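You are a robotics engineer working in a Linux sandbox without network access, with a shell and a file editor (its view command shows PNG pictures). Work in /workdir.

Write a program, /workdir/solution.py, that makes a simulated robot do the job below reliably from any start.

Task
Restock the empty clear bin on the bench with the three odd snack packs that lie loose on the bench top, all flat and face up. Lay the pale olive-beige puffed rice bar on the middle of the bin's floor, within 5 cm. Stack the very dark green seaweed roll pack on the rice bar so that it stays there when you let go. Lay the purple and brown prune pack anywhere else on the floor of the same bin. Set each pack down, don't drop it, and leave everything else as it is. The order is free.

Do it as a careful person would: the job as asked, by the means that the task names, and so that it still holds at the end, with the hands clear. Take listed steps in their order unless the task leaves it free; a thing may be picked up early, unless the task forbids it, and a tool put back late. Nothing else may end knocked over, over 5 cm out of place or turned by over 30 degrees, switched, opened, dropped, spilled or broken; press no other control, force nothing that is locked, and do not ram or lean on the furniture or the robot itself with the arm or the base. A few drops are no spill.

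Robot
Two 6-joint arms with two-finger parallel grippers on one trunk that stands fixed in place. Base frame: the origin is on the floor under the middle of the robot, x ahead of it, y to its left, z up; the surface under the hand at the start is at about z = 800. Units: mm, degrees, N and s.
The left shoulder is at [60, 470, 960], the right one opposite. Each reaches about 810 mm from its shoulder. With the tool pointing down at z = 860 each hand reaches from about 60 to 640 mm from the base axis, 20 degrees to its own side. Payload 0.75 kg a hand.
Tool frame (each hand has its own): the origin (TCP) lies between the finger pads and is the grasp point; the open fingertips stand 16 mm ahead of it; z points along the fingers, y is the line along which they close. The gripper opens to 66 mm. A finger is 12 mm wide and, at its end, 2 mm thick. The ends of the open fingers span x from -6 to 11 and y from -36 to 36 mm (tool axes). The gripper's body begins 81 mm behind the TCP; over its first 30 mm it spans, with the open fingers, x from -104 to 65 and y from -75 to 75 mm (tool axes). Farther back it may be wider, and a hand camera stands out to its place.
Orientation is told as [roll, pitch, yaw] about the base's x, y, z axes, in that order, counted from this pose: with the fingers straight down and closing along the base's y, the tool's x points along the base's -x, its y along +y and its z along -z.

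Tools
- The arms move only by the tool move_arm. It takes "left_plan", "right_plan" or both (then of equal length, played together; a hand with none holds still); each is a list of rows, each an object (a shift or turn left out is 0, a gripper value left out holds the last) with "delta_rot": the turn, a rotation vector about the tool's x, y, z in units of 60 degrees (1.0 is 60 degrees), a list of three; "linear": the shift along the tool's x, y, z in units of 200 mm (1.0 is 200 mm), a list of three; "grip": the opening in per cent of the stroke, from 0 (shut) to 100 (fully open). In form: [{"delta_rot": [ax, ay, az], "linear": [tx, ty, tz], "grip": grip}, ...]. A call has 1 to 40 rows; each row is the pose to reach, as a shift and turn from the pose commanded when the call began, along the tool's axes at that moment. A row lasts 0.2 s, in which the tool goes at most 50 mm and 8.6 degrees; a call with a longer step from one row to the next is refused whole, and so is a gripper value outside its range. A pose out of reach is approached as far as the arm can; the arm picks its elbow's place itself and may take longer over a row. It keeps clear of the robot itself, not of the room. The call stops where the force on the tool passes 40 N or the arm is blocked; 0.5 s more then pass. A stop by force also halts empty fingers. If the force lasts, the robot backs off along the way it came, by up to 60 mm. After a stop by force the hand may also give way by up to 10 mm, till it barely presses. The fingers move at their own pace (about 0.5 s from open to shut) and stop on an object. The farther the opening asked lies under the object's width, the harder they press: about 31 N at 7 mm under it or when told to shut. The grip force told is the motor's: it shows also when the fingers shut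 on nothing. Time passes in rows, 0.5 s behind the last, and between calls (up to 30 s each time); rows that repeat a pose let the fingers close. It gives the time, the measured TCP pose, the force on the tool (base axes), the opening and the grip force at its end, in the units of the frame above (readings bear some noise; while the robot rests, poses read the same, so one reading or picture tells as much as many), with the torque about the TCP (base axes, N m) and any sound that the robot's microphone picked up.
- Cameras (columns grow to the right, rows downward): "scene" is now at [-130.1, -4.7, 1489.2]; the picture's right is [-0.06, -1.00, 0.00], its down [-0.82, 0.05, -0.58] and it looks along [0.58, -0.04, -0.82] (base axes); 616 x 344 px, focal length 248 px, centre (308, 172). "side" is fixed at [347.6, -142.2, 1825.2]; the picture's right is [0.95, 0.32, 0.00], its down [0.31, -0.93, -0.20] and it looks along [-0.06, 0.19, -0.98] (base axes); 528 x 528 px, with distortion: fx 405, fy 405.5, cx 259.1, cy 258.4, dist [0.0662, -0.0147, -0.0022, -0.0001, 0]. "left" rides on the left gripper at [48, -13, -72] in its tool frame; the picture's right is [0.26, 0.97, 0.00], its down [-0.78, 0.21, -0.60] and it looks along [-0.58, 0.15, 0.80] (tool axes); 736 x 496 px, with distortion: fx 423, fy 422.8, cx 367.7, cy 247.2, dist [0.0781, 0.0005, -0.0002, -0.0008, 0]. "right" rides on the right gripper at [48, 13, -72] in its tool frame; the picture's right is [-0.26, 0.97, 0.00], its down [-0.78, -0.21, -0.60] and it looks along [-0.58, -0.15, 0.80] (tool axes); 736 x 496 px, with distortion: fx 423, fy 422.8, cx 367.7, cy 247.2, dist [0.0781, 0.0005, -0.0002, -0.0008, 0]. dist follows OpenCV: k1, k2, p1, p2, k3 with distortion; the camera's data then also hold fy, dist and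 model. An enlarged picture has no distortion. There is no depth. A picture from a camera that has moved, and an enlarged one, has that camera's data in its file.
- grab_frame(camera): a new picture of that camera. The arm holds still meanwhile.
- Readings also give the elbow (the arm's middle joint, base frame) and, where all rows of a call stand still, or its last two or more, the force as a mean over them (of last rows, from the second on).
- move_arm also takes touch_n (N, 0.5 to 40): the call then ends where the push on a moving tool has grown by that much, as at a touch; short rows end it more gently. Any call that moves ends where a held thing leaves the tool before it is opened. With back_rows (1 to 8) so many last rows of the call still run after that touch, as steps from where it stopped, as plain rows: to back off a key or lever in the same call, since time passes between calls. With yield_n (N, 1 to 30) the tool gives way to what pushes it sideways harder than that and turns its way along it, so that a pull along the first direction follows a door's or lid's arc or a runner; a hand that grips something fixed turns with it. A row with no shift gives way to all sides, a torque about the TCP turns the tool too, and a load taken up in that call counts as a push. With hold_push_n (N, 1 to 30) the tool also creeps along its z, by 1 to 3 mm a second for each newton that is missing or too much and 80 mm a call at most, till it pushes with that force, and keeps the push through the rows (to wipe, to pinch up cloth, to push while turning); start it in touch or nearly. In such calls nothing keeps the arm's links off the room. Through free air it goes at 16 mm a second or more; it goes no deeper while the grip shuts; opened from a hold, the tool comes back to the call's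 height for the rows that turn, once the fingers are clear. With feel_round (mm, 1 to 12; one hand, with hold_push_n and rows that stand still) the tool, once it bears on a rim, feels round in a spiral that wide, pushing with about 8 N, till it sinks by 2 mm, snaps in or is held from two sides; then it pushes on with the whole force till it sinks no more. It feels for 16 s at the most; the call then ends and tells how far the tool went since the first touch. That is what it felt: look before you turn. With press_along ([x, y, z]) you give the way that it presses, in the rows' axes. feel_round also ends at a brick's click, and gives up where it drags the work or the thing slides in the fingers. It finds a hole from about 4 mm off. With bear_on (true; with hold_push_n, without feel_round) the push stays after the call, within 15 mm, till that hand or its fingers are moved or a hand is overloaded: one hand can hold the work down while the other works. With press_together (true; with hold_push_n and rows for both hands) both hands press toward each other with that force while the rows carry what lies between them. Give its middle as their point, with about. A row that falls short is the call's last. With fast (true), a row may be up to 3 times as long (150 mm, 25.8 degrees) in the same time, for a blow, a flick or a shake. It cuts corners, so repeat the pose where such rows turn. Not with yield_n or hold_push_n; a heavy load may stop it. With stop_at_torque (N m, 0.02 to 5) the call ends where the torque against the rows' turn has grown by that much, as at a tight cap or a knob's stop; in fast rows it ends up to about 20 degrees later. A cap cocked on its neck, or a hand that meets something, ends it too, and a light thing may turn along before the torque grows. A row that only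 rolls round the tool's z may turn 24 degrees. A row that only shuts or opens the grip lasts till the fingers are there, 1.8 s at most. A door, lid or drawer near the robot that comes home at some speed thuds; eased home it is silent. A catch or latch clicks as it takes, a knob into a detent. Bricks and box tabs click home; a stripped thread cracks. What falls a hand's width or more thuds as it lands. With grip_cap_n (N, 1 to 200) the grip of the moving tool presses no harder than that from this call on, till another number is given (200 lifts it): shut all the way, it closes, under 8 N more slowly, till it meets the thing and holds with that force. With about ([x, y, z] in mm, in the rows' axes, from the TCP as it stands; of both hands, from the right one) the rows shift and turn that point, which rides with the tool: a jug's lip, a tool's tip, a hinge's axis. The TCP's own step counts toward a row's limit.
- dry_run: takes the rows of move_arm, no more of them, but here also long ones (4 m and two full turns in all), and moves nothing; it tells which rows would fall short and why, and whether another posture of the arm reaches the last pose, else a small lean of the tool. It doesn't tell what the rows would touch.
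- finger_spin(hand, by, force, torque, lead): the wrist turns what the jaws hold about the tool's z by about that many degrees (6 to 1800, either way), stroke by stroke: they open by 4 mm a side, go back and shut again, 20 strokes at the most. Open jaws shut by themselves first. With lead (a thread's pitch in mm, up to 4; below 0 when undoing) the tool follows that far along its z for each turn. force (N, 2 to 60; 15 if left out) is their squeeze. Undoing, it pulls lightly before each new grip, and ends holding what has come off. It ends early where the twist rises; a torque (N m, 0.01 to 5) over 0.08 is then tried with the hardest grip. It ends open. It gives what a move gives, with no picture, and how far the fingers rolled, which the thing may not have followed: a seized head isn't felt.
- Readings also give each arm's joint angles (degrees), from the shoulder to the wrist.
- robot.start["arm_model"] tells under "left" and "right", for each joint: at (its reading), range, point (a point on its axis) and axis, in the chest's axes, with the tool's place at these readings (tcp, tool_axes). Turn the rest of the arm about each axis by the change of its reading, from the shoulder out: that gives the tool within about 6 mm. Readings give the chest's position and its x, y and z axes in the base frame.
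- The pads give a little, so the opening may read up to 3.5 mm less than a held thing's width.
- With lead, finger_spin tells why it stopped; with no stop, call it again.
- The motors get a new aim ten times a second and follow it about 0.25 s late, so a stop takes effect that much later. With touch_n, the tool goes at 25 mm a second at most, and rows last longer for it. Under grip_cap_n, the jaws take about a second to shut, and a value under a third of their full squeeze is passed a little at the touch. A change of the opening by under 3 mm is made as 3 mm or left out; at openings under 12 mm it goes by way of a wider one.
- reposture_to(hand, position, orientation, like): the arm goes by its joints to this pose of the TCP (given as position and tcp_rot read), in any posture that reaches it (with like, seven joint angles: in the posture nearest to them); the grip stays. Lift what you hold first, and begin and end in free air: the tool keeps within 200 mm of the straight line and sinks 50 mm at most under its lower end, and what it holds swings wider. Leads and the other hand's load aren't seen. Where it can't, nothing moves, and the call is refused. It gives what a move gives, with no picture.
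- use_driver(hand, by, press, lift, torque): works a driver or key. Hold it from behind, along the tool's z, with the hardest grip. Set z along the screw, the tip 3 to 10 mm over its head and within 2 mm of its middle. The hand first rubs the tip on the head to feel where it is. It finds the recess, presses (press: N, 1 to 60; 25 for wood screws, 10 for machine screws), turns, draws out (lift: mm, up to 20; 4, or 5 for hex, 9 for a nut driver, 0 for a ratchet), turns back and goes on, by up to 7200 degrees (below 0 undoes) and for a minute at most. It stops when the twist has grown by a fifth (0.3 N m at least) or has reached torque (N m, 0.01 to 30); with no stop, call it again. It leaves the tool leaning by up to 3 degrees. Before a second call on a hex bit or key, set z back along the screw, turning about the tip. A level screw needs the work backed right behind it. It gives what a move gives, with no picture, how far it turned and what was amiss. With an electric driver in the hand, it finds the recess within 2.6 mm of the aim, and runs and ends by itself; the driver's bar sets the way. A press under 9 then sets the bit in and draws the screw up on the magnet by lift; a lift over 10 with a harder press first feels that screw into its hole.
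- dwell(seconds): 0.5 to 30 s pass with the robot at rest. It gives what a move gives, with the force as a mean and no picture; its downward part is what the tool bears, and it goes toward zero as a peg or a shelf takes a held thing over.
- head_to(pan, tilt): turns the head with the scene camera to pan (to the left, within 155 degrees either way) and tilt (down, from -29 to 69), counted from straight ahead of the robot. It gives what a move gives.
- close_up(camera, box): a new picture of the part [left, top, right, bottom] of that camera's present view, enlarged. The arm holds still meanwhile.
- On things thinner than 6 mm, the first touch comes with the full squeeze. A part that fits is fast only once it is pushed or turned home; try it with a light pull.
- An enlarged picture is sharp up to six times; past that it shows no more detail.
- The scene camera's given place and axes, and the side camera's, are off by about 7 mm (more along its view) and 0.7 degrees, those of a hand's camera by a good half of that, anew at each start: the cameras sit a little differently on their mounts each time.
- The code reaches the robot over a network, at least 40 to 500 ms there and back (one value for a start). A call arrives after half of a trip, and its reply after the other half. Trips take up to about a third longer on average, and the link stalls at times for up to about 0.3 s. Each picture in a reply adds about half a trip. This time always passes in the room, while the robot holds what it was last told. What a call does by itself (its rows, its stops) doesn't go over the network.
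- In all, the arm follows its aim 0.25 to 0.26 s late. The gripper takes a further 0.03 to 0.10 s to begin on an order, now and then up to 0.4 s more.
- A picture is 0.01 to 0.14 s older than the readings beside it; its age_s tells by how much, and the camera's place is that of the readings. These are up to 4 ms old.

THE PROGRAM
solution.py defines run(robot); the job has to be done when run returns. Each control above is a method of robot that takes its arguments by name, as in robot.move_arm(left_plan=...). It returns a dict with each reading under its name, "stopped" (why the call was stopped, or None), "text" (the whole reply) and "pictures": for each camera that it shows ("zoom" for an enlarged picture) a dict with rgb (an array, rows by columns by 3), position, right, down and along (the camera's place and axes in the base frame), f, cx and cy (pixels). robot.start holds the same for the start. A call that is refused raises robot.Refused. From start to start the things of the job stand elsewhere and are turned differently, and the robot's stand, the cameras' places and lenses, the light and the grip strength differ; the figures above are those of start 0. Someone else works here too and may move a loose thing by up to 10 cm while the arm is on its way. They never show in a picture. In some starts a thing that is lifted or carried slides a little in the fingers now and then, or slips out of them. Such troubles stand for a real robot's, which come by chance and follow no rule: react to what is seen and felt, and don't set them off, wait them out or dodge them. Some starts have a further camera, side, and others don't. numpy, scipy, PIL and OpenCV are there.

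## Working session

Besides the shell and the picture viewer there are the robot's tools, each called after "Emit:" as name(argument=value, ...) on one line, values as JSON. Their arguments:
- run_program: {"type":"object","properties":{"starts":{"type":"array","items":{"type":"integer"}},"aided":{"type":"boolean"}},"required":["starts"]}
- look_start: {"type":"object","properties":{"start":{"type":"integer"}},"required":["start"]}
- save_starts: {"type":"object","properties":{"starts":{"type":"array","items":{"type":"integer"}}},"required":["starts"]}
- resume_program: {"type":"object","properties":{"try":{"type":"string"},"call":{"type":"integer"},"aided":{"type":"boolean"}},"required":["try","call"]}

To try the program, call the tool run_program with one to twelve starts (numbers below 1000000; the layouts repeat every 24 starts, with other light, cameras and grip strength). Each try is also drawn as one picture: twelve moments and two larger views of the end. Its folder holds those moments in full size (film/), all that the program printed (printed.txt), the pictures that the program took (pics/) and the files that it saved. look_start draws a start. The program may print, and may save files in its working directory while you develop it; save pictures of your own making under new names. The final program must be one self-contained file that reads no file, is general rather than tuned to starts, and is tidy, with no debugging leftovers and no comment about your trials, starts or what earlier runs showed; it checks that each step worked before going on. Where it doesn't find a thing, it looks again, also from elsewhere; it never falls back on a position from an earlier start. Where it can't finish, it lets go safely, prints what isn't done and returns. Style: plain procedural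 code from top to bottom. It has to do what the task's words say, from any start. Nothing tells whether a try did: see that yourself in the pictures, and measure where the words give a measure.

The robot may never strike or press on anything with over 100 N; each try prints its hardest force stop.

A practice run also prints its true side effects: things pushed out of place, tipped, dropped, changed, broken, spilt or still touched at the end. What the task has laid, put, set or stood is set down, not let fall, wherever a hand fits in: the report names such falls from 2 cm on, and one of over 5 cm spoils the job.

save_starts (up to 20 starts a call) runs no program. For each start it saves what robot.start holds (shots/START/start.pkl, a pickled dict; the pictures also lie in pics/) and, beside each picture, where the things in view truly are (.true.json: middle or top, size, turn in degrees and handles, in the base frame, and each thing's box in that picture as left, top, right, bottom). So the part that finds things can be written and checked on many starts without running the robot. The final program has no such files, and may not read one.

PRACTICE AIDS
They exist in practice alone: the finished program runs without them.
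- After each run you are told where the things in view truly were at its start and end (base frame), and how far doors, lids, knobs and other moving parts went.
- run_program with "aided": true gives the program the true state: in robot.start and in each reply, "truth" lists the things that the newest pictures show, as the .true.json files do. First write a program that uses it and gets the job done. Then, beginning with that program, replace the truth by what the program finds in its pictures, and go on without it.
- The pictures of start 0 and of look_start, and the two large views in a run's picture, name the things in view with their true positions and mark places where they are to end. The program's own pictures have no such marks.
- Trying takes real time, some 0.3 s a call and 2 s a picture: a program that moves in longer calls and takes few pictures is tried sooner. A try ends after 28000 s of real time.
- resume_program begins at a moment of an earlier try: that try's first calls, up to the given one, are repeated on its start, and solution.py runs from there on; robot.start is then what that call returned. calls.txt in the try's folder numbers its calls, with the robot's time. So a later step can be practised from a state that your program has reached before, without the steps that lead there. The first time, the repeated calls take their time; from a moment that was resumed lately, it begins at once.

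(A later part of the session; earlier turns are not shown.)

Emit:
run_program(starts=[39,24,43,32,44,31,49,52,53,58,59,60], aided=true)

```text
start 39: the program ran to its end; ended at 307 s after 228 calls; force stops 0; side effects: none; picture: runs/022_start39/film.png
truly, at the start (base frame, mm): puffed rice bar middle [458.0, 184.0, 814.0], turned 79.0 degrees; egg yolk cake bin top [400.0, 0.0, 804.0], turned -90.0 degrees; seaweed roll pack middle [441.0, -241.0, 811.0], turned 117.0 degrees; prune pack middle [280.0, -331.0, 811.0], turned -159.0 degrees; egg yolk cake bin middle [398.0, 0.0, 862.0], turned -90.0 degrees; cracker key middle [621.0, 23.0, 880.0], slid to -0.0 (shut 0.0, open 2.0); bayberry key middle [621.0, 65.0, 880.0], slid to -0.0 (shut 0.0, open 2.0); tare key middle [621.0, -19.0, 880.0], slid to -0.0 (shut 0.0, open 2.0); egg cake key middle [621.0, 107.0, 880.0], slid to -0.0 (shut 0.0, open 2.0); print key middle [621.0, -61.0, 880.0], slid to -0.0 (shut 0.0, open 2.0); ginger key middle [621.0, 149.0, 880.0], slid to -0.0 (shut 0.0, open 2.0); wafer key middle [621.0, 191.0, 880.0], slid to -0.0 (shut 0.0, open 2.0); egg cake pack middle [556.0, -288.0, 819.0], turned -93.0 degrees; bayberry sachet middle [565.0, -187.0, 812.0], turned -86.0 degrees; returns tray middle [600.0, -245.0, 815.0], turned -90.0 degrees; bayberry sachet middle [540.0, 338.0, 849.0], turned 173.0 degrees
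truly, at the end (base frame, mm): puffed rice bar middle [426.0, 17.0, 816.0]; egg yolk cake bin top [400.0, 0.0, 804.0], turned -90.0 degrees; seaweed roll pack middle [426.0, 9.0, 837.0]; prune pack middle [330.0, -26.0, 813.0]; bayberry sachet middle [567.0, 449.0, 880.0], turned 61.0 degrees; bayberry sachet middle [589.0, 466.0, 897.0], turned -92.0 degrees; bayberry sachet middle [563.0, 434.0, 846.0], turned -149.0 degrees; bayberry sachet middle [540.0, 338.0, 849.0], turned 173.0 degrees; bayberry sachet middle [624.0, 450.0, 905.0], turned -74.0 degrees; paper bag middle [590.0, -500.0, 890.0]; bayberry sachet middle [570.0, 452.0, 813.0], turned 68.0 degrees; bayberry sachet middle [602.0, 345.0, 888.0], turned 150.0 degrees; bayberry sachet middle [553.0, 333.0, 825.0], turned -91.0 degrees; bayberry sachet middle [657.0, 467.0, 905.0], turned 88.0 degrees; bayberry sachet middle [604.0, 333.0, 848.0], turned 100.0 degrees; bayberry sachet middle [644.0, 338.0, 909.0], turned -176.0 degrees
truly, parts that move: cracker key slides from 0 (shut) to 2 (open) mm: -0 at the start, -0 to -0 on the way, -0 at the end; bayberry key slides from 0 (shut) to 2 (open) mm: -0 at the start, -0 to -0 on the way, -0 at the end; tare key slides from 0 (shut) to 2 (open) mm: -0 at the start, -0 to -0 on the way, -0 at the end; egg cake key slides from 0 (shut) to 2 (open) mm: -0 at the start, -0 to -0 on the way, -0 at the end; print key slides from 0 (shut) to 2 (open) mm: -0 at the start, -0 to -0 on the way, -0 at the end; ginger key slides from 0 (shut) to 2 (open) mm: -0 at the start, -0 to -0 on the way, -0 at the end; wafer key slides from 0 (shut) to 2 (open) mm: -0 at the start, -0 to -0 on the way, -0 at the end; top middle bench drawer slides from 0 (shut) to 400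 (open) mm: 0 at the start, 0 to 0 on the way, 0 at the end
Done: the three packs lie in the bin as asked.

start 24: the program ran to its end; ended at 219 s after 194 calls; force stops 1, the hardest at 40 N; side effects: none; picture: runs/022_start24/film.png
truly, at the start (base frame, mm): puffed rice bar middle [439.0, 302.0, 814.0], turned -67.0 degrees; egg yolk cake bin top [412.0, 51.0, 804.0], turned -63.0 degrees; seaweed roll pack middle [457.0, -312.0, 811.0], turned -68.0 degrees; prune pack middle [301.0, -298.0, 811.0], turned -107.0 degrees; egg yolk cake bin middle [411.0, 50.0, 862.0], turned -63.0 degrees; egg cake pack middle [606.0, -288.0, 819.0], turned -93.0 degrees; bayberry sachet middle [615.0, -187.0, 812.0], turned -86.0 degrees; returns tray middle [650.0, -245.0, 815.0], turned -90.0 degrees; print key middle [671.0, -61.0, 880.0], slid to -0.0 (shut 0.0, open 2.0); bayberry key middle [671.0, 65.0, 880.0], slid to -0.0 (shut 0.0, open 2.0); cracker key middle [671.0, 23.0, 880.0], slid to -0.0 (shut 0.0, open 2.0); soda cracker pack middle [695.0, -290.0, 816.0], turned -88.0 degrees; egg cake key middle [671.0, 107.0, 880.0], slid to -0.0 (shut 0.0, open 2.0); tare key middle [671.0, -19.0, 880.0], slid to -0.0 (shut 0.0, open 2.0); ginger key middle [671.0, 149.0, 880.0], slid to -0.0 (shut 0.0, open 2.0); wafer key middle [671.0, 191.0, 880.0], slid to -0.0 (shut 0.0, open 2.0)
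truly, at the end (base frame, mm): puffed rice bar middle [392.0, 37.0, 816.0]; egg yolk cake bin top [412.0, 60.0, 804.0], turned -64.0 degrees; seaweed roll pack middle [386.0, 46.0, 836.0]; prune pack middle [483.0, 85.0, 813.0]; bayberry sachet middle [617.0, 449.0, 880.0], turned 61.0 degrees; bayberry sachet middle [639.0, 466.0, 897.0], turned -92.0 degrees; bayberry sachet middle [613.0, 434.0, 846.0], turned -149.0 degrees; bayberry sachet middle [590.0, 338.0, 849.0], turned 173.0 degrees; bayberry sachet middle [674.0, 450.0, 905.0], turned -74.0 degrees; bayberry sachet middle [603.0, 333.0, 825.0], turned -91.0 degrees; paper bag middle [640.0, -500.0, 890.0]; bayberry sachet middle [652.0, 345.0, 888.0], turned 150.0 degrees; bayberry sachet middle [654.0, 333.0, 848.0], turned 100.0 degrees; bayberry sachet middle [707.0, 467.0, 905.0], turned 88.0 degrees; bayberry sachet middle [694.0, 338.0, 909.0], turned -176.0 degrees; egg cake pack middle [606.0, -288.0, 819.0], turned -93.0 degrees
truly, parts that move: print key slides from 0 (shut) to 2 (open) mm: -0 at the start, -0 to -0 on the way, -0 at the end; bayberry key slides from 0 (shut) to 2 (open) mm: -0 at the start, -0 to -0 on the way, -0 at the end; cracker key slides from 0 (shut) to 2 (open) mm: -0 at the start, -0 to -0 on the way, -0 at the end; egg cake key slides from 0 (shut) to 2 (open) mm: -0 at the start, -0 to -0 on the way, -0 at the end; tare key slides from 0 (shut) to 2 (open) mm: -0 at the start, -0 to -0 on the way, -0 at the end; ginger key slides from 0 (shut) to 2 (open) mm: -0 at the start, -0 to -0 on the way, -0 at the end; wafer key slides from 0 (shut) to 2 (open) mm: -0 at the start, -0 to -0 on the way, -0 at the end; top middle bench drawer slides from 0 (shut) to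 400 (open) mm: 0 at the start, 0 to 0 on the way, 0 at the end
Done: the three packs lie in the bin as asked.

start 43: the program ran to its end; ended at 232 s after 202 calls; force stops 0; side effects: none; picture: runs/022_start43/film.png
truly, at the start (base frame, mm): puffed rice bar middle [399.0, 268.0, 814.0], turned 124.0 degrees; egg yolk cake bin top [377.0, 37.0, 804.0], turned -109.0 degrees; seaweed roll pack middle [338.0, -264.0, 811.0], turned -13.0 degrees; prune pack middle [258.0, -379.0, 811.0], turned -108.0 degrees; egg yolk cake bin middle [376.0, 37.0, 862.0], turned -109.0 degrees; egg cake pack middle [556.0, -338.0, 819.0], turned -93.0 degrees; paper bag middle [590.0, -550.0, 890.0]; bayberry sachet middle [565.0, -237.0, 812.0], turned -86.0 degrees; egg cake key middle [621.0, 57.0, 880.0], slid to -0.0 (shut 0.0, open 2.0); bayberry key middle [621.0, 15.0, 880.0], slid to -0.0 (shut 0.0, open 2.0); ginger key middle [621.0, 99.0, 880.0], slid to -0.0 (shut 0.0, open 2.0); returns tray middle [600.0, -295.0, 815.0], turned -90.0 degrees; cracker key middle [621.0, -27.0, 880.0], slid to -0.0 (shut 0.0, open 2.0); wafer key middle [621.0, 141.0, 880.0], slid to -0.0 (shut 0.0, open 2.0); soda cracker pack middle [645.0, -340.0, 816.0], turned -88.0 degrees; tare key middle [621.0, -69.0, 880.0], slid to -0.0 (shut 0.0, open 2.0)
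truly, at the end (base frame, mm): puffed rice bar middle [402.0, 45.0, 815.0]; egg yolk cake bin top [377.0, 37.0, 804.0], turned -109.0 degrees; seaweed roll pack middle [409.0, 46.0, 835.0]; prune pack middle [315.0, 58.0, 813.0]; bayberry sachet middle [567.0, 399.0, 880.0], turned 61.0 degrees; bayberry sachet middle [589.0, 416.0, 897.0], turned -92.0 degrees; bayberry sachet middle [563.0, 384.0, 846.0], turned -149.0 degrees; bayberry sachet middle [624.0, 400.0, 905.0], turned -74.0 degrees; bayberry sachet middle [540.0, 288.0, 849.0], turned 173.0 degrees; bayberry sachet middle [601.0, 401.0, 858.0], turned 82.0 degrees; bayberry sachet middle [570.0, 402.0, 813.0], turned 68.0 degrees; paper bag middle [590.0, -550.0, 890.0]; bayberry sachet middle [602.0, 295.0, 888.0], turned 150.0 degrees; egg cake pack middle [556.0, -338.0, 819.0], turned -93.0 degrees; bayberry sachet middle [657.0, 417.0, 905.0], turned 88.0 degrees; bayberry sachet middle [553.0, 283.0, 825.0], turned -91.0 degrees
truly, parts that move: egg cake key slides from 0 (shut) to 2 (open) mm: -0 at the start, -0 to -0 on the way, -0 at the end; bayberry key slides from 0 (shut) to 2 (open) mm: -0 at the start, -0 to -0 on the way, -0 at the end; ginger key slides from 0 (shut) to 2 (open) mm: -0 at the start, -0 to -0 on the way, -0 at the end; cracker key slides from 0 (shut) to 2 (open) mm: -0 at the start, -0 to -0 on the way, -0 at the end; wafer key slides from 0 (shut) to 2 (open) mm: -0 at the start, -0 to -0 on the way, -0 at the end; tare key slides from 0 (shut) to 2 (open) mm: -0 at the start, -0 to -0 on the way, -0 at the end; print key slides from 0 (shut) to 2 (open) mm: -0 at the start, -0 to -0 on the way, -0 at the end; top middle bench drawer slides from 0 (shut) to 400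 (open) mm: 0 at the start, 0 to 0 on the way, 0 at the end
Done: the three packs lie in the bin as asked.

start 32: the program ran to its end; ended at 245 s after 188 calls; force stops 0; side effects: none; picture: runs/022_start32/film.png
truly, at the start (base frame, mm): puffed rice bar middle [333.0, 173.0, 814.0], turned 165.0 degrees; egg yolk cake bin top [400.0, 0.0, 804.0], turned -90.0 degrees; seaweed roll pack middle [310.0, -184.0, 811.0], turned -65.0 degrees; prune pack middle [326.0, -314.0, 811.0], turned -177.0 degrees; egg yolk cake bin middle [398.0, 0.0, 862.0], turned -90.0 degrees; egg cake pack middle [556.0, -288.0, 819.0], turned -93.0 degrees; bayberry sachet middle [565.0, -187.0, 812.0], turned -86.0 degrees; bayberry key middle [621.0, 65.0, 880.0], slid to -0.0 (shut 0.0, open 2.0); cracker key middle [621.0, 23.0, 880.0], slid to -0.0 (shut 0.0, open 2.0); egg cake key middle [621.0, 107.0, 880.0], slid to -0.0 (shut 0.0, open 2.0); tare key middle [621.0, -19.0, 880.0], slid to -0.0 (shut 0.0, open 2.0); ginger key middle [621.0, 149.0, 880.0], slid to -0.0 (shut 0.0, open 2.0); returns tray middle [600.0, -245.0, 815.0], turned -90.0 degrees; print key middle [621.0, -61.0, 880.0], slid to -0.0 (shut 0.0, open 2.0); wafer key middle [621.0, 191.0, 880.0], slid to -0.0 (shut 0.0, open 2.0); soda cracker pack middle [645.0, -290.0, 816.0], turned -88.0 degrees
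truly, at the end (base frame, mm): puffed rice bar middle [425.0, 12.0, 816.0]; egg yolk cake bin top [399.0, 1.0, 804.0], turned -90.0 degrees; seaweed roll pack middle [429.0, 13.0, 836.0]; prune pack middle [334.0, 2.0, 813.0]; bayberry sachet middle [567.0, 449.0, 880.0], turned 61.0 degrees; bayberry sachet middle [589.0, 466.0, 897.0], turned -92.0 degrees; bayberry sachet middle [563.0, 434.0, 846.0], turned -149.0 degrees; bayberry sachet middle [540.0, 338.0, 849.0], turned 173.0 degrees; bayberry sachet middle [624.0, 450.0, 905.0], turned -74.0 degrees; bayberry sachet middle [602.0, 346.0, 888.0], turned 150.0 degrees; bayberry sachet middle [553.0, 333.0, 825.0], turned -91.0 degrees; paper bag middle [590.0, -500.0, 890.0]; bayberry sachet middle [657.0, 467.0, 905.0], turned 88.0 degrees; bayberry sachet middle [644.0, 338.0, 909.0], turned -176.0 degrees; egg cake pack middle [556.0, -288.0, 819.0], turned -93.0 degrees; bayberry sachet middle [664.0, 323.0, 923.0], turned -93.0 degrees
truly, parts that move: bayberry key slides from 0 (shut) to 2 (open) mm: -0 at the start, -0 to -0 on the way, -0 at the end; cracker key slides from 0 (shut) to 2 (open) mm: -0 at the start, -0 to -0 on the way, -0 at the end; egg cake key slides from 0 (shut) to 2 (open) mm: -0 at the start, -0 to -0 on the way, -0 at the end; tare key slides from 0 (shut) to 2 (open) mm: -0 at the start, -0 to -0 on the way, -0 at the end; ginger key slides from 0 (shut) to 2 (open) mm: -0 at the start, -0 to -0 on the way, -0 at the end; print key slides from 0 (shut) to 2 (open) mm: -0 at the start, -0 to -0 on the way, -0 at the end; wafer key slides from 0 (shut) to 2 (open) mm: -0 at the start, -0 to -0 on the way, -0 at the end; top middle bench drawer slides from 0 (shut) to 400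 (open) mm: 0 at the start, 0 to 0 on the way, 0 at the end
Done: the three packs lie in the bin as asked.

start 44: the program ran to its end; ended at 255 s after 208 calls; force stops 0; side effects: none; picture: runs/022_start44/film.png
truly, at the start (base frame, mm): puffed rice bar middle [316.0, 235.0, 814.0], turned 82.0 degrees; egg yolk cake bin top [450.0, -50.0, 804.0], turned -90.0 degrees; seaweed roll pack middle [464.0, -306.0, 811.0], turned -46.0 degrees; prune pack middle [327.0, -220.0, 811.0], turned -23.0 degrees; egg yolk cake bin middle [448.0, -50.0, 862.0], turned -90.0 degrees; egg cake key middle [671.0, 57.0, 880.0], slid to -0.0 (shut 0.0, open 2.0); ginger key middle [671.0, 99.0, 880.0], slid to -0.0 (shut 0.0, open 2.0); bayberry key middle [671.0, 15.0, 880.0], slid to -0.0 (shut 0.0, open 2.0); wafer key middle [671.0, 141.0, 880.0], slid to -0.0 (shut 0.0, open 2.0); bayberry sachet middle [590.0, 288.0, 849.0], turned 173.0 degrees; cracker key middle [671.0, -27.0, 880.0], slid to -0.0 (shut 0.0, open 2.0); tare key middle [671.0, -69.0, 880.0], slid to -0.0 (shut 0.0, open 2.0); bayberry sachet middle [603.0, 283.0, 825.0], turned -91.0 degrees; bayberry sachet middle [652.0, 295.0, 888.0], turned 150.0 degrees; print key middle [671.0, -111.0, 880.0], slid to -0.0 (shut 0.0, open 2.0); bayberry sachet middle [654.0, 283.0, 848.0], turned 100.0 degrees
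truly, at the end (base frame, mm): puffed rice bar middle [432.0, -55.0, 816.0]; egg yolk cake bin top [451.0, -55.0, 804.0], turned -91.0 degrees; seaweed roll pack middle [436.0, -57.0, 838.0]; prune pack middle [530.0, -32.0, 813.0]; bayberry sachet middle [617.0, 399.0, 880.0], turned 61.0 degrees; bayberry sachet middle [639.0, 416.0, 897.0], turned -92.0 degrees; bayberry sachet middle [613.0, 384.0, 846.0], turned -149.0 degrees; bayberry sachet middle [590.0, 288.0, 849.0], turned 173.0 degrees; bayberry sachet middle [674.0, 400.0, 905.0], turned -74.0 degrees; bayberry sachet middle [620.0, 402.0, 813.0], turned 68.0 degrees; paper bag middle [640.0, -550.0, 890.0]; bayberry sachet middle [603.0, 283.0, 825.0], turned -91.0 degrees; egg cake pack middle [606.0, -338.0, 819.0], turned -93.0 degrees; bayberry sachet middle [652.0, 295.0, 888.0], turned 150.0 degrees; bayberry sachet middle [707.0, 417.0, 905.0], turned 88.0 degrees
truly, parts that move: egg cake key slides from 0 (shut) to 2 (open) mm: -0 at the start, -0 to -0 on the way, -0 at the end; ginger key slides from 0 (shut) to 2 (open) mm: -0 at the start, -0 to -0 on the way, -0 at the end; bayberry key slides from 0 (shut) to 2 (open) mm: -0 at the start, -0 to -0 on the way, -0 at the end; wafer key slides from 0 (shut) to 2 (open) mm: -0 at the start, -0 to -0 on the way, -0 at the end; cracker key slides from 0 (shut) to 2 (open) mm: -0 at the start, -0 to -0 on the way, -0 at the end; tare key slides from 0 (shut) to 2 (open) mm: -0 at the start, -0 to -0 on the way, -0 at the end; print key slides from 0 (shut) to 2 (open) mm: -0 at the start, -0 to -0 on the way, -0 at the end; top middle bench drawer slides from 0 (shut) to 400 (open) mm: 0 at the start, 0 to 0 on the way, 0 at the end
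Done: the three packs lie in the bin as asked.

start 31: the program ran to its end; ended at 945 s after 747 calls; force stops 7, the hardest at 40 N; side effects: seaweed was dropped, not set down; picture: runs/022_start31/film.png
truly, at the start (base frame, mm): puffed rice bar middle [317.0, 325.0, 814.0], turned -27.0 degrees; egg yolk cake bin top [413.0, 115.0, 804.0], turned -77.0 degrees; seaweed roll pack middle [362.0, -144.0, 811.0], turned 129.0 degrees; prune pack middle [373.0, -266.0, 811.0], turned 14.0 degrees; egg yolk cake bin middle [412.0, 115.0, 862.0], turned -77.0 degrees; bayberry sachet middle [615.0, -137.0, 812.0], turned -86.0 degrees; egg cake pack middle [606.0, -238.0, 819.0], turned -93.0 degrees; print key middle [671.0, -11.0, 880.0], slid to -0.0 (shut 0.0, open 2.0); returns tray middle [650.0, -195.0, 815.0], turned -90.0 degrees; tare key middle [671.0, 31.0, 880.0], slid to -0.0 (shut 0.0, open 2.0); cracker key middle [671.0, 73.0, 880.0], slid to -0.0 (shut 0.0, open 2.0); bayberry key middle [671.0, 115.0, 880.0], slid to -0.0 (shut 0.0, open 2.0); egg cake key middle [671.0, 157.0, 880.0], slid to -0.0 (shut 0.0, open 2.0)
truly, at the end (base frame, mm): puffed rice bar middle [445.0, 123.0, 816.0]; egg yolk cake bin top [419.0, 135.0, 804.0], turned -76.0 degrees; seaweed roll pack middle [438.0, -121.0, 809.0]; prune pack middle [362.0, 111.0, 813.0]; bayberry sachet middle [617.0, 499.0, 880.0], turned 61.0 degrees; bayberry sachet middle [590.0, 388.0, 849.0], turned 173.0 degrees; bayberry sachet middle [639.0, 516.0, 897.0], turned -92.0 degrees; bayberry sachet middle [613.0, 484.0, 846.0], turned -149.0 degrees; bayberry sachet middle [603.0, 383.0, 825.0], turned -91.0 degrees; bayberry sachet middle [652.0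, 395.0, 888.0], turned 150.0 degrees; bayberry sachet middle [674.0, 500.0, 905.0], turned -74.0 degrees; bayberry sachet middle [651.0, 501.0, 858.0], turned 82.0 degrees; paper bag middle [640.0, -450.0, 890.0]; egg yolk cake bin middle [418.0, 135.0, 862.0], turned -76.0 degrees; bayberry sachet middle [654.0, 383.0, 848.0], turned 100.0 degrees; bayberry sachet middle [694.0, 388.0, 909.0], turned -176.0 degrees
truly, parts that move: print key slides from 0 (shut) to 2 (open) mm: -0 at the start, -0 to -0 on the way, -0 at the end; tare key slides from 0 (shut) to 2 (open) mm: -0 at the start, -0 to -0 on the way, -0 at the end; cracker key slides from 0 (shut) to 2 (open) mm: -0 at the start, -0 to -0 on the way, -0 at the end; bayberry key slides from 0 (shut) to 2 (open) mm: -0 at the start, -0 to -0 on the way, -0 at the end; egg cake key slides from 0 (shut) to 2 (open) mm: -0 at the start, -0 to -0 on the way, -0 at the end; top middle bench drawer slides from 0 (shut) to 400 (open) mm: 0 at the start, 0 to 0 on the way, 0 at the end; wafer key slides from 0 (shut) to 2 (open) mm: -0 at the start, -0 to -0 on the way, -0 at the end; ginger key slides from 0 (shut) to 2 (open) mm: -0 at the start, -0 to -0 on the way, -0 at the end
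Not done: the seaweed pack is not seen lying on the rice bar.

start 49: the program ran to its end; ended at 212 s after 170 calls; force stops 0; side effects: none; picture: runs/022_start49/film.png
truly, at the start (base frame, mm): puffed rice bar middle [409.0, 247.0, 814.0], turned -100.0 degrees; egg yolk cake bin top [400.0, -50.0, 804.0], turned -90.0 degrees; seaweed roll pack middle [436.0, -281.0, 811.0], turned 109.0 degrees; prune pack middle [255.0, -363.0, 811.0], turned 95.0 degrees; egg yolk cake bin middle [398.0, -50.0, 862.0], turned -90.0 degrees; egg cake pack middle [556.0, -338.0, 819.0], turned -93.0 degrees; egg cake key middle [621.0, 57.0, 880.0], slid to -0.0 (shut 0.0, open 2.0); bayberry key middle [621.0, 15.0, 880.0], slid to -0.0 (shut 0.0, open 2.0); ginger key middle [621.0, 99.0, 880.0], slid to -0.0 (shut 0.0, open 2.0); bayberry sachet middle [565.0, -237.0, 812.0], turned -86.0 degrees; cracker key middle [621.0, -27.0, 880.0], slid to -0.0 (shut 0.0, open 2.0); wafer key middle [621.0, 141.0, 880.0], slid to -0.0 (shut 0.0, open 2.0); returns tray middle [600.0, -295.0, 815.0], turned -90.0 degrees; tare key middle [621.0, -69.0, 880.0], slid to -0.0 (shut 0.0, open 2.0); paper bag middle [590.0, -550.0, 890.0]; bayberry sachet middle [540.0, 288.0, 849.0], turned 173.0 degrees
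truly, at the end (base frame, mm): puffed rice bar middle [375.0, -66.0, 816.0]; egg yolk cake bin top [400.0, -50.0, 804.0], turned -90.0 degrees; seaweed roll pack middle [381.0, -68.0, 836.0]; prune pack middle [467.0, -31.0, 813.0]; bayberry sachet middle [567.0, 399.0, 880.0], turned 61.0 degrees; bayberry sachet middle [589.0, 416.0, 897.0], turned -92.0 degrees; bayberry sachet middle [563.0, 384.0, 846.0], turned -149.0 degrees; bayberry sachet middle [624.0, 400.0, 905.0], turned -74.0 degrees; bayberry sachet middle [540.0, 288.0, 849.0], turned 173.0 degrees; bayberry sachet middle [601.0, 401.0, 858.0], turned 82.0 degrees; bayberry sachet middle [569.0, 402.0, 813.0], turned 68.0 degrees; paper bag middle [590.0, -550.0, 890.0]; egg cake pack middle [556.0, -338.0, 819.0], turned -93.0 degrees; bayberry sachet middle [602.0, 296.0, 888.0], turned 150.0 degrees; bayberry sachet middle [657.0, 417.0, 905.0], turned 88.0 degrees; bayberry sachet middle [553.0, 283.0, 825.0], turned -91.0 degrees
truly, parts that move: egg cake key slides from 0 (shut) to 2 (open) mm: -0 at the start, -0 to -0 on the way, -0 at the end; bayberry key slides from 0 (shut) to 2 (open) mm: -0 at the start, -0 to -0 on the way, -0 at the end; ginger key slides from 0 (shut) to 2 (open) mm: -0 at the start, -0 to -0 on the way, -0 at the end; cracker key slides from 0 (shut) to 2 (open) mm: -0 at the start, -0 to -0 on the way, -0 at the end; wafer key slides from 0 (shut) to 2 (open) mm: -0 at the start, -0 to -0 on the way, -0 at the end; tare key slides from 0 (shut) to 2 (open) mm: -0 at the start, -0 to -0 on the way, -0 at the end; top middle bench drawer slides from 0 (shut) to 400 (open) mm: 0 at the start, 0 to 0 on the way, 0 at the end; print key slides from 0 (shut) to 2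 (open) mm: -0 at the start, -0 to -0 on the way, -0 at the end
Done: the three packs lie in the bin as asked.

start 52: the program ran to its end; ended at 251 s after 200 calls; force stops 0; side effects: none; picture: runs/022_start52/film.png
truly, at the start (base frame, mm): puffed rice bar middle [265.0, 198.0, 814.0], turned 122.0 degrees; egg yolk cake bin top [369.0, 0.0, 804.0], turned -89.0 degrees; seaweed roll pack middle [426.0, -338.0, 811.0], turned -133.0 degrees; prune pack middle [296.0, -310.0, 811.0], turned -123.0 degrees; egg yolk cake bin middle [368.0, 0.0, 862.0], turned -89.0 degrees; egg cake pack middle [556.0, -338.0, 819.0], turned -93.0 degrees; bayberry key middle [621.0, 15.0, 880.0], slid to -0.0 (shut 0.0, open 2.0); cracker key middle [621.0, -27.0, 880.0], slid to -0.0 (shut 0.0, open 2.0); egg cake key middle [621.0, 57.0, 880.0], slid to -0.0 (shut 0.0, open 2.0); tare key middle [621.0, -69.0, 880.0], slid to -0.0 (shut 0.0, open 2.0); ginger key middle [621.0, 99.0, 880.0], slid to -0.0 (shut 0.0, open 2.0); print key middle [621.0, -111.0, 880.0], slid to -0.0 (shut 0.0, open 2.0); paper bag middle [590.0, -550.0, 890.0]; wafer key middle [621.0, 141.0, 880.0], slid to -0.0 (shut 0.0, open 2.0); bayberry sachet middle [565.0, -237.0, 812.0], turned -86.0 degrees; returns tray middle [600.0, -295.0, 815.0], turned -90.0 degrees
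truly, at the end (base frame, mm): puffed rice bar middle [394.0, 17.0, 816.0]; egg yolk cake bin top [369.0, 0.0, 804.0], turned -89.0 degrees; seaweed roll pack middle [396.0, 7.0, 836.0]; prune pack middle [303.0, -36.0, 813.0]; bayberry sachet middle [567.0, 399.0, 880.0], turned 61.0 degrees; bayberry sachet middle [589.0, 416.0, 897.0], turned -92.0 degrees; bayberry sachet middle [563.0, 384.0, 846.0], turned -149.0 degrees; bayberry sachet middle [624.0, 400.0, 905.0], turned -74.0 degrees; bayberry sachet middle [540.0, 288.0, 849.0], turned 173.0 degrees; bayberry sachet middle [601.0, 401.0, 858.0], turned 82.0 degrees; paper bag middle [590.0, -550.0, 890.0]; bayberry sachet middle [602.0, 296.0, 888.0], turned 150.0 degrees; egg cake pack middle [556.0, -338.0, 819.0], turned -93.0 degrees; bayberry sachet middle [657.0, 417.0, 905.0], turned 88.0 degrees; bayberry sachet middle [553.0, 283.0, 825.0], turned -91.0 degrees; bayberry sachet middle [604.0, 283.0, 848.0], turned 100.0 degrees
truly, parts that move: bayberry key slides from 0 (shut) to 2 (open) mm: -0 at the start, -0 to -0 on the way, -0 at the end; cracker key slides from 0 (shut) to 2 (open) mm: -0 at the start, -0 to -0 on the way, -0 at the end; egg cake key slides from 0 (shut) to 2 (open) mm: -0 at the start, -0 to -0 on the way, -0 at the end; tare key slides from 0 (shut) to 2 (open) mm: -0 at the start, -0 to -0 on the way, -0 at the end; ginger key slides from 0 (shut) to 2 (open) mm: -0 at the start, -0 to -0 on the way, -0 at the end; print key slides from 0 (shut) to 2 (open) mm: -0 at the start, -0 to -0 on the way, -0 at the end; wafer key slides from 0 (shut) to 2 (open) mm: -0 at the start, -0 to -0 on the way, -0 at the end; top middle bench drawer slides from 0 (shut) to 400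 (open) mm: 0 at the start, 0 to 0 on the way, 0 at the end
Done: the three packs lie in the bin as asked.

start 53: the program ran to its end; ended at 342 s after 289 calls; force stops 0; side effects: none; picture: runs/022_start53/film.png
truly, at the start (base frame, mm): puffed rice bar middle [356.0, 261.0, 814.0], turned 56.0 degrees; egg yolk cake bin top [374.0, -57.0, 804.0], turned -93.0 degrees; seaweed roll pack middle [380.0, -345.0, 811.0], turned -97.0 degrees; prune pack middle [269.0, -281.0, 811.0], turned 33.0 degrees; egg yolk cake bin middle [373.0, -57.0, 862.0], turned -93.0 degrees; egg cake key middle [621.0, 57.0, 880.0], slid to -0.0 (shut 0.0, open 2.0); bayberry key middle [621.0, 15.0, 880.0], slid to -0.0 (shut 0.0, open 2.0); ginger key middle [621.0, 99.0, 880.0], slid to -0.0 (shut 0.0, open 2.0); cracker key middle [621.0, -27.0, 880.0], slid to -0.0 (shut 0.0, open 2.0); wafer key middle [621.0, 141.0, 880.0], slid to -0.0 (shut 0.0, open 2.0); tare key middle [621.0, -69.0, 880.0], slid to -0.0 (shut 0.0, open 2.0); print key middle [621.0, -111.0, 880.0], slid to -0.0 (shut 0.0, open 2.0); bayberry sachet middle [540.0, 288.0, 849.0], turned 173.0 degrees; egg cake pack middle [556.0, -338.0, 819.0], turned -93.0 degrees; bayberry sachet middle [553.0, 283.0, 825.0], turned -91.0 degrees; bayberry sachet middle [602.0, 296.0, 888.0], turned 150.0 degrees
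truly, at the end (base frame, mm): puffed rice bar middle [359.0, -69.0, 816.0]; egg yolk cake bin top [376.0, -56.0, 804.0], turned -93.0 degrees; seaweed roll pack middle [367.0, -70.0, 836.0]; prune pack middle [449.0, -29.0, 813.0]; bayberry sachet middle [567.0, 399.0, 880.0], turned 61.0 degrees; bayberry sachet middle [589.0, 416.0, 897.0], turned -92.0 degrees; bayberry sachet middle [563.0, 384.0, 846.0], turned -149.0 degrees; bayberry sachet middle [624.0, 400.0, 905.0], turned -74.0 degrees; bayberry sachet middle [540.0, 288.0, 849.0], turned 173.0 degrees; bayberry sachet middle [601.0, 401.0, 858.0], turned 82.0 degrees; bayberry sachet middle [569.0, 402.0, 813.0], turned 68.0 degrees; paper bag middle [590.0, -550.0, 890.0]; bayberry sachet middle [602.0, 296.0, 888.0], turned 150.0 degrees; egg cake pack middle [556.0, -338.0, 819.0], turned -93.0 degrees; bayberry sachet middle [657.0, 417.0, 905.0], turned 88.0 degrees; bayberry sachet middle [553.0, 283.0, 825.0], turned -91.0 degrees
truly, parts that move: egg cake key slides from 0 (shut) to 2 (open) mm: -0 at the start, -0 to -0 on the way, -0 at the end; bayberry key slides from 0 (shut) to 2 (open) mm: -0 at the start, -0 to -0 on the way, -0 at the end; ginger key slides from 0 (shut) to 2 (open) mm: -0 at the start, -0 to -0 on the way, -0 at the end; cracker key slides from 0 (shut) to 2 (open) mm: -0 at the start, -0 to -0 on the way, -0 at the end; wafer key slides from 0 (shut) to 2 (open) mm: -0 at the start, -0 to -0 on the way, -0 at the end; tare key slides from 0 (shut) to 2 (open) mm: -0 at the start, -0 to -0 on the way, -0 at the end; print key slides from 0 (shut) to 2 (open) mm: -0 at the start, -0 to -0 on the way, -0 at the end; top middle bench drawer slides from 0 (shut) to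 400 (open) mm: 0 at the start, 0 to 0 on the way, 0 at the end
Done: the three packs lie in the bin as asked.

start 58: the program ran to its end; ended at 301 s after 241 calls; force stops 2, the hardest at 40 N; side effects: none; picture: runs/022_start58/film.png
truly, at the start (base frame, mm): puffed rice bar middle [265.0, 318.0, 814.0], turned 162.0 degrees; egg yolk cake bin top [392.0, 79.0, 804.0], turned 90.0 degrees; seaweed roll pack middle [346.0, -141.0, 811.0], turned -85.0 degrees; prune pack middle [320.0, -281.0, 811.0], turned -112.0 degrees; egg yolk cake bin middle [394.0, 79.0, 862.0], turned 90.0 degrees; bayberry sachet middle [565.0, -187.0, 812.0], turned -86.0 degrees; egg cake pack middle [556.0, -288.0, 819.0], turned -93.0 degrees; returns tray middle [600.0, -245.0, 815.0], turned -90.0 degrees; print key middle [621.0, -61.0, 880.0], slid to -0.0 (shut 0.0, open 2.0); tare key middle [621.0, -19.0, 880.0], slid to -0.0 (shut 0.0, open 2.0); soda cracker pack middle [645.0, -290.0, 816.0], turned -88.0 degrees; cracker key middle [621.0, 23.0, 880.0], slid to -0.0 (shut 0.0, open 2.0); egg cake key middle [621.0, 107.0, 880.0], slid to -0.0 (shut 0.0, open 2.0); bayberry key middle [621.0, 65.0, 880.0], slid to -0.0 (shut 0.0, open 2.0); paper bag middle [590.0, -500.0, 890.0]; ginger key middle [621.0, 149.0, 880.0], slid to -0.0 (shut 0.0, open 2.0)
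truly, at the end (base frame, mm): puffed rice bar middle [408.0, 91.0, 816.0]; egg yolk cake bin top [384.0, 79.0, 804.0], turned 91.0 degrees; seaweed roll pack middle [412.0, 100.0, 837.0]; prune pack middle [325.0, 97.0, 813.0]; bayberry sachet middle [567.0, 449.0, 880.0], turned 61.0 degrees; bayberry sachet middle [589.0, 466.0, 897.0], turned -92.0 degrees; bayberry sachet middle [563.0, 434.0, 846.0], turned -149.0 degrees; bayberry sachet middle [540.0, 338.0, 849.0], turned 173.0 degrees; bayberry sachet middle [624.0, 450.0, 905.0], turned -74.0 degrees; bayberry sachet middle [601.0, 451.0, 858.0], turned 82.0 degrees; bayberry sachet middle [570.0, 452.0, 813.0], turned 68.0 degrees; paper bag middle [590.0, -500.0, 890.0]; bayberry sachet middle [602.0, 345.0, 888.0], turned 150.0 degrees; bayberry sachet middle [553.0, 333.0, 825.0], turned -91.0 degrees; bayberry sachet middle [657.0, 467.0, 905.0], turned 88.0 degrees; bayberry sachet middle [604.0, 333.0, 848.0], turned 100.0 degrees
truly, parts that move: print key slides from 0 (shut) to 2 (open) mm: -0 at the start, -0 to -0 on the way, -0 at the end; tare key slides from 0 (shut) to 2 (open) mm: -0 at the start, -0 to -0 on the way, -0 at the end; cracker key slides from 0 (shut) to 2 (open) mm: -0 at the start, -0 to -0 on the way, -0 at the end; egg cake key slides from 0 (shut) to 2 (open) mm: -0 at the start, -0 to -0 on the way, -0 at the end; bayberry key slides from 0 (shut) to 2 (open) mm: -0 at the start, -0 to -0 on the way, -0 at the end; ginger key slides from 0 (shut) to 2 (open) mm: -0 at the start, -0 to -0 on the way, -0 at the end; top middle bench drawer slides from 0 (shut) to 400 (open) mm: 0 at the start, 0 to 0 on the way, 0 at the end; wafer key slides from 0 (shut) to 2 (open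) mm: -0 at the start, -0 to -0 on the way, -0 at the end
Done: the three packs lie in the bin as asked.

start 59: the program ran to its end; ended at 268 s after 218 calls; force stops 0; side effects: none; picture: runs/022_start59/film.png
truly, at the start (base frame, mm): puffed rice bar middle [358.0, 243.0, 814.0], turned -100.0 degrees; egg yolk cake bin top [400.0, -50.0, 804.0], turned -90.0 degrees; seaweed roll pack middle [409.0, -308.0, 811.0], turned -57.0 degrees; prune pack middle [279.0, -357.0, 811.0], turned -177.0 degrees; egg yolk cake bin middle [398.0, -50.0, 862.0], turned -90.0 degrees; egg cake pack middle [556.0, -338.0, 819.0], turned -93.0 degrees; paper bag middle [590.0, -550.0, 890.0]; egg cake key middle [621.0, 57.0, 880.0], slid to -0.0 (shut 0.0, open 2.0); bayberry key middle [621.0, 15.0, 880.0], slid to -0.0 (shut 0.0, open 2.0); ginger key middle [621.0, 99.0, 880.0], slid to -0.0 (shut 0.0, open 2.0); cracker key middle [621.0, -27.0, 880.0], slid to -0.0 (shut 0.0, open 2.0); returns tray middle [600.0, -295.0, 815.0], turned -90.0 degrees; wafer key middle [621.0, 141.0, 880.0], slid to -0.0 (shut 0.0, open 2.0); bayberry sachet middle [565.0, -237.0, 812.0], turned -86.0 degrees; tare key middle [621.0, -69.0, 880.0], slid to -0.0 (shut 0.0, open 2.0); soda cracker pack middle [645.0, -340.0, 816.0], turned -88.0 degrees
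truly, at the end (base frame, mm): puffed rice bar middle [372.0, -43.0, 816.0]; egg yolk cake bin top [400.0, -50.0, 804.0], turned -90.0 degrees; seaweed roll pack middle [372.0, -50.0, 837.0]; prune pack middle [479.0, -53.0, 813.0]; bayberry sachet middle [567.0, 399.0, 880.0], turned 61.0 degrees; bayberry sachet middle [589.0, 416.0, 897.0], turned -92.0 degrees; bayberry sachet middle [563.0, 384.0, 846.0], turned -149.0 degrees; bayberry sachet middle [624.0, 400.0, 905.0], turned -74.0 degrees; bayberry sachet middle [540.0, 288.0, 849.0], turned 173.0 degrees; paper bag middle [590.0, -550.0, 890.0]; bayberry sachet middle [602.0, 295.0, 888.0], turned 150.0 degrees; bayberry sachet middle [657.0, 417.0, 905.0], turned 88.0 degrees; egg cake pack middle [556.0, -338.0, 819.0], turned -93.0 degrees; bayberry sachet middle [553.0, 283.0, 825.0], turned -91.0 degrees; bayberry sachet middle [587.0, 301.0, 814.0], turned -144.0 degrees; bayberry sachet middle [604.0, 283.0, 848.0], turned 100.0 degrees
truly, parts that move: egg cake key slides from 0 (shut) to 2 (open) mm: -0 at the start, -0 to -0 on the way, -0 at the end; bayberry key slides from 0 (shut) to 2 (open) mm: -0 at the start, -0 to -0 on the way, -0 at the end; ginger key slides from 0 (shut) to 2 (open) mm: -0 at the start, -0 to -0 on the way, -0 at the end; cracker key slides from 0 (shut) to 2 (open) mm: -0 at the start, -0 to -0 on the way, -0 at the end; wafer key slides from 0 (shut) to 2 (open) mm: -0 at the start, -0 to -0 on the way, -0 at the end; tare key slides from 0 (shut) to 2 (open) mm: -0 at the start, -0 to -0 on the way, -0 at the end; print key slides from 0 (shut) to 2 (open) mm: -0 at the start, -0 to -0 on the way, -0 at the end; top middle bench drawer slides from 0 (shut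) to 400 (open) mm: 0 at the start, 0 to 0 on the way, 0 at the end
Done: the three packs lie in the bin as asked.

start 60: the program ran to its end; ended at 218 s after 183 calls; force stops 0; side effects: none; picture: runs/022_start60/film.png
truly, at the start (base frame, mm): puffed rice bar middle [321.0, 228.0, 814.0], turned -105.0 degrees; egg yolk cake bin top [400.0, 0.0, 804.0], turned -90.0 degrees; seaweed roll pack middle [433.0, -216.0, 811.0], turned -41.0 degrees; prune pack middle [276.0, -318.0, 811.0], turned -11.0 degrees; egg yolk cake bin middle [398.0, 0.0, 862.0], turned -90.0 degrees; bayberry key middle [621.0, 65.0, 880.0], slid to -0.0 (shut 0.0, open 2.0); egg cake key middle [621.0, 107.0, 880.0], slid to -0.0 (shut 0.0, open 2.0); cracker key middle [621.0, 23.0, 880.0], slid to -0.0 (shut 0.0, open 2.0); ginger key middle [621.0, 149.0, 880.0], slid to -0.0 (shut 0.0, open 2.0); tare key middle [621.0, -19.0, 880.0], slid to -0.0 (shut 0.0, open 2.0); wafer key middle [621.0, 191.0, 880.0], slid to -0.0 (shut 0.0, open 2.0); print key middle [621.0, -61.0, 880.0], slid to -0.0 (shut 0.0, open 2.0); bayberry sachet middle [540.0, 338.0, 849.0], turned 173.0 degrees; bayberry sachet middle [565.0, -187.0, 812.0], turned -86.0 degrees; bayberry sachet middle [553.0, 333.0, 825.0], turned -91.0 degrees; egg cake pack middle [556.0, -288.0, 819.0], turned -93.0 degrees
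truly, at the end (base frame, mm): puffed rice bar middle [377.0, -12.0, 816.0]; egg yolk cake bin top [400.0, 0.0, 804.0], turned -90.0 degrees; seaweed roll pack middle [374.0, -11.0, 837.0]; prune pack middle [482.0, 10.0, 813.0]; bayberry sachet middle [567.0, 449.0, 880.0], turned 61.0 degrees; bayberry sachet middle [589.0, 466.0, 897.0], turned -92.0 degrees; bayberry sachet middle [563.0, 434.0, 846.0], turned -149.0 degrees; bayberry sachet middle [540.0, 338.0, 849.0], turned 173.0 degrees; bayberry sachet middle [624.0, 450.0, 905.0], turned -74.0 degrees; paper bag middle [590.0, -500.0, 890.0]; bayberry sachet middle [602.0, 345.0, 888.0], turned 150.0 degrees; bayberry sachet middle [553.0, 333.0, 825.0], turned -91.0 degrees; bayberry sachet middle [657.0, 467.0, 905.0], turned 88.0 degrees; bayberry sachet middle [604.0, 333.0, 848.0], turned 100.0 degrees; bayberry sachet middle [644.0, 338.0, 909.0], turned -176.0 degrees; bayberry sachet middle [587.0, 351.0, 814.0], turned -144.0 degrees
truly, parts that move: bayberry key slides from 0 (shut) to 2 (open) mm: -0 at the start, -0 to -0 on the way, -0 at the end; egg cake key slides from 0 (shut) to 2 (open) mm: -0 at the start, -0 to -0 on the way, -0 at the end; cracker key slides from 0 (shut) to 2 (open) mm: -0 at the start, -0 to -0 on the way, -0 at the end; ginger key slides from 0 (shut) to 2 (open) mm: -0 at the start, -0 to -0 on the way, -0 at the end; tare key slides from 0 (shut) to 2 (open) mm: -0 at the start, -0 to -0 on the way, -0 at the end; wafer key slides from 0 (shut) to 2 (open) mm: -0 at the start, -0 to -0 on the way, -0 at the end; print key slides from 0 (shut) to 2 (open) mm: -0 at the start, -0 to -0 on the way, -0 at the end; top middle bench drawer slides from 0 (shut)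 to 400 (open) mm: 0 at the start, 0 to 0 on the way, 0 at the end
Done: the three packs lie in the bin as asked.
```

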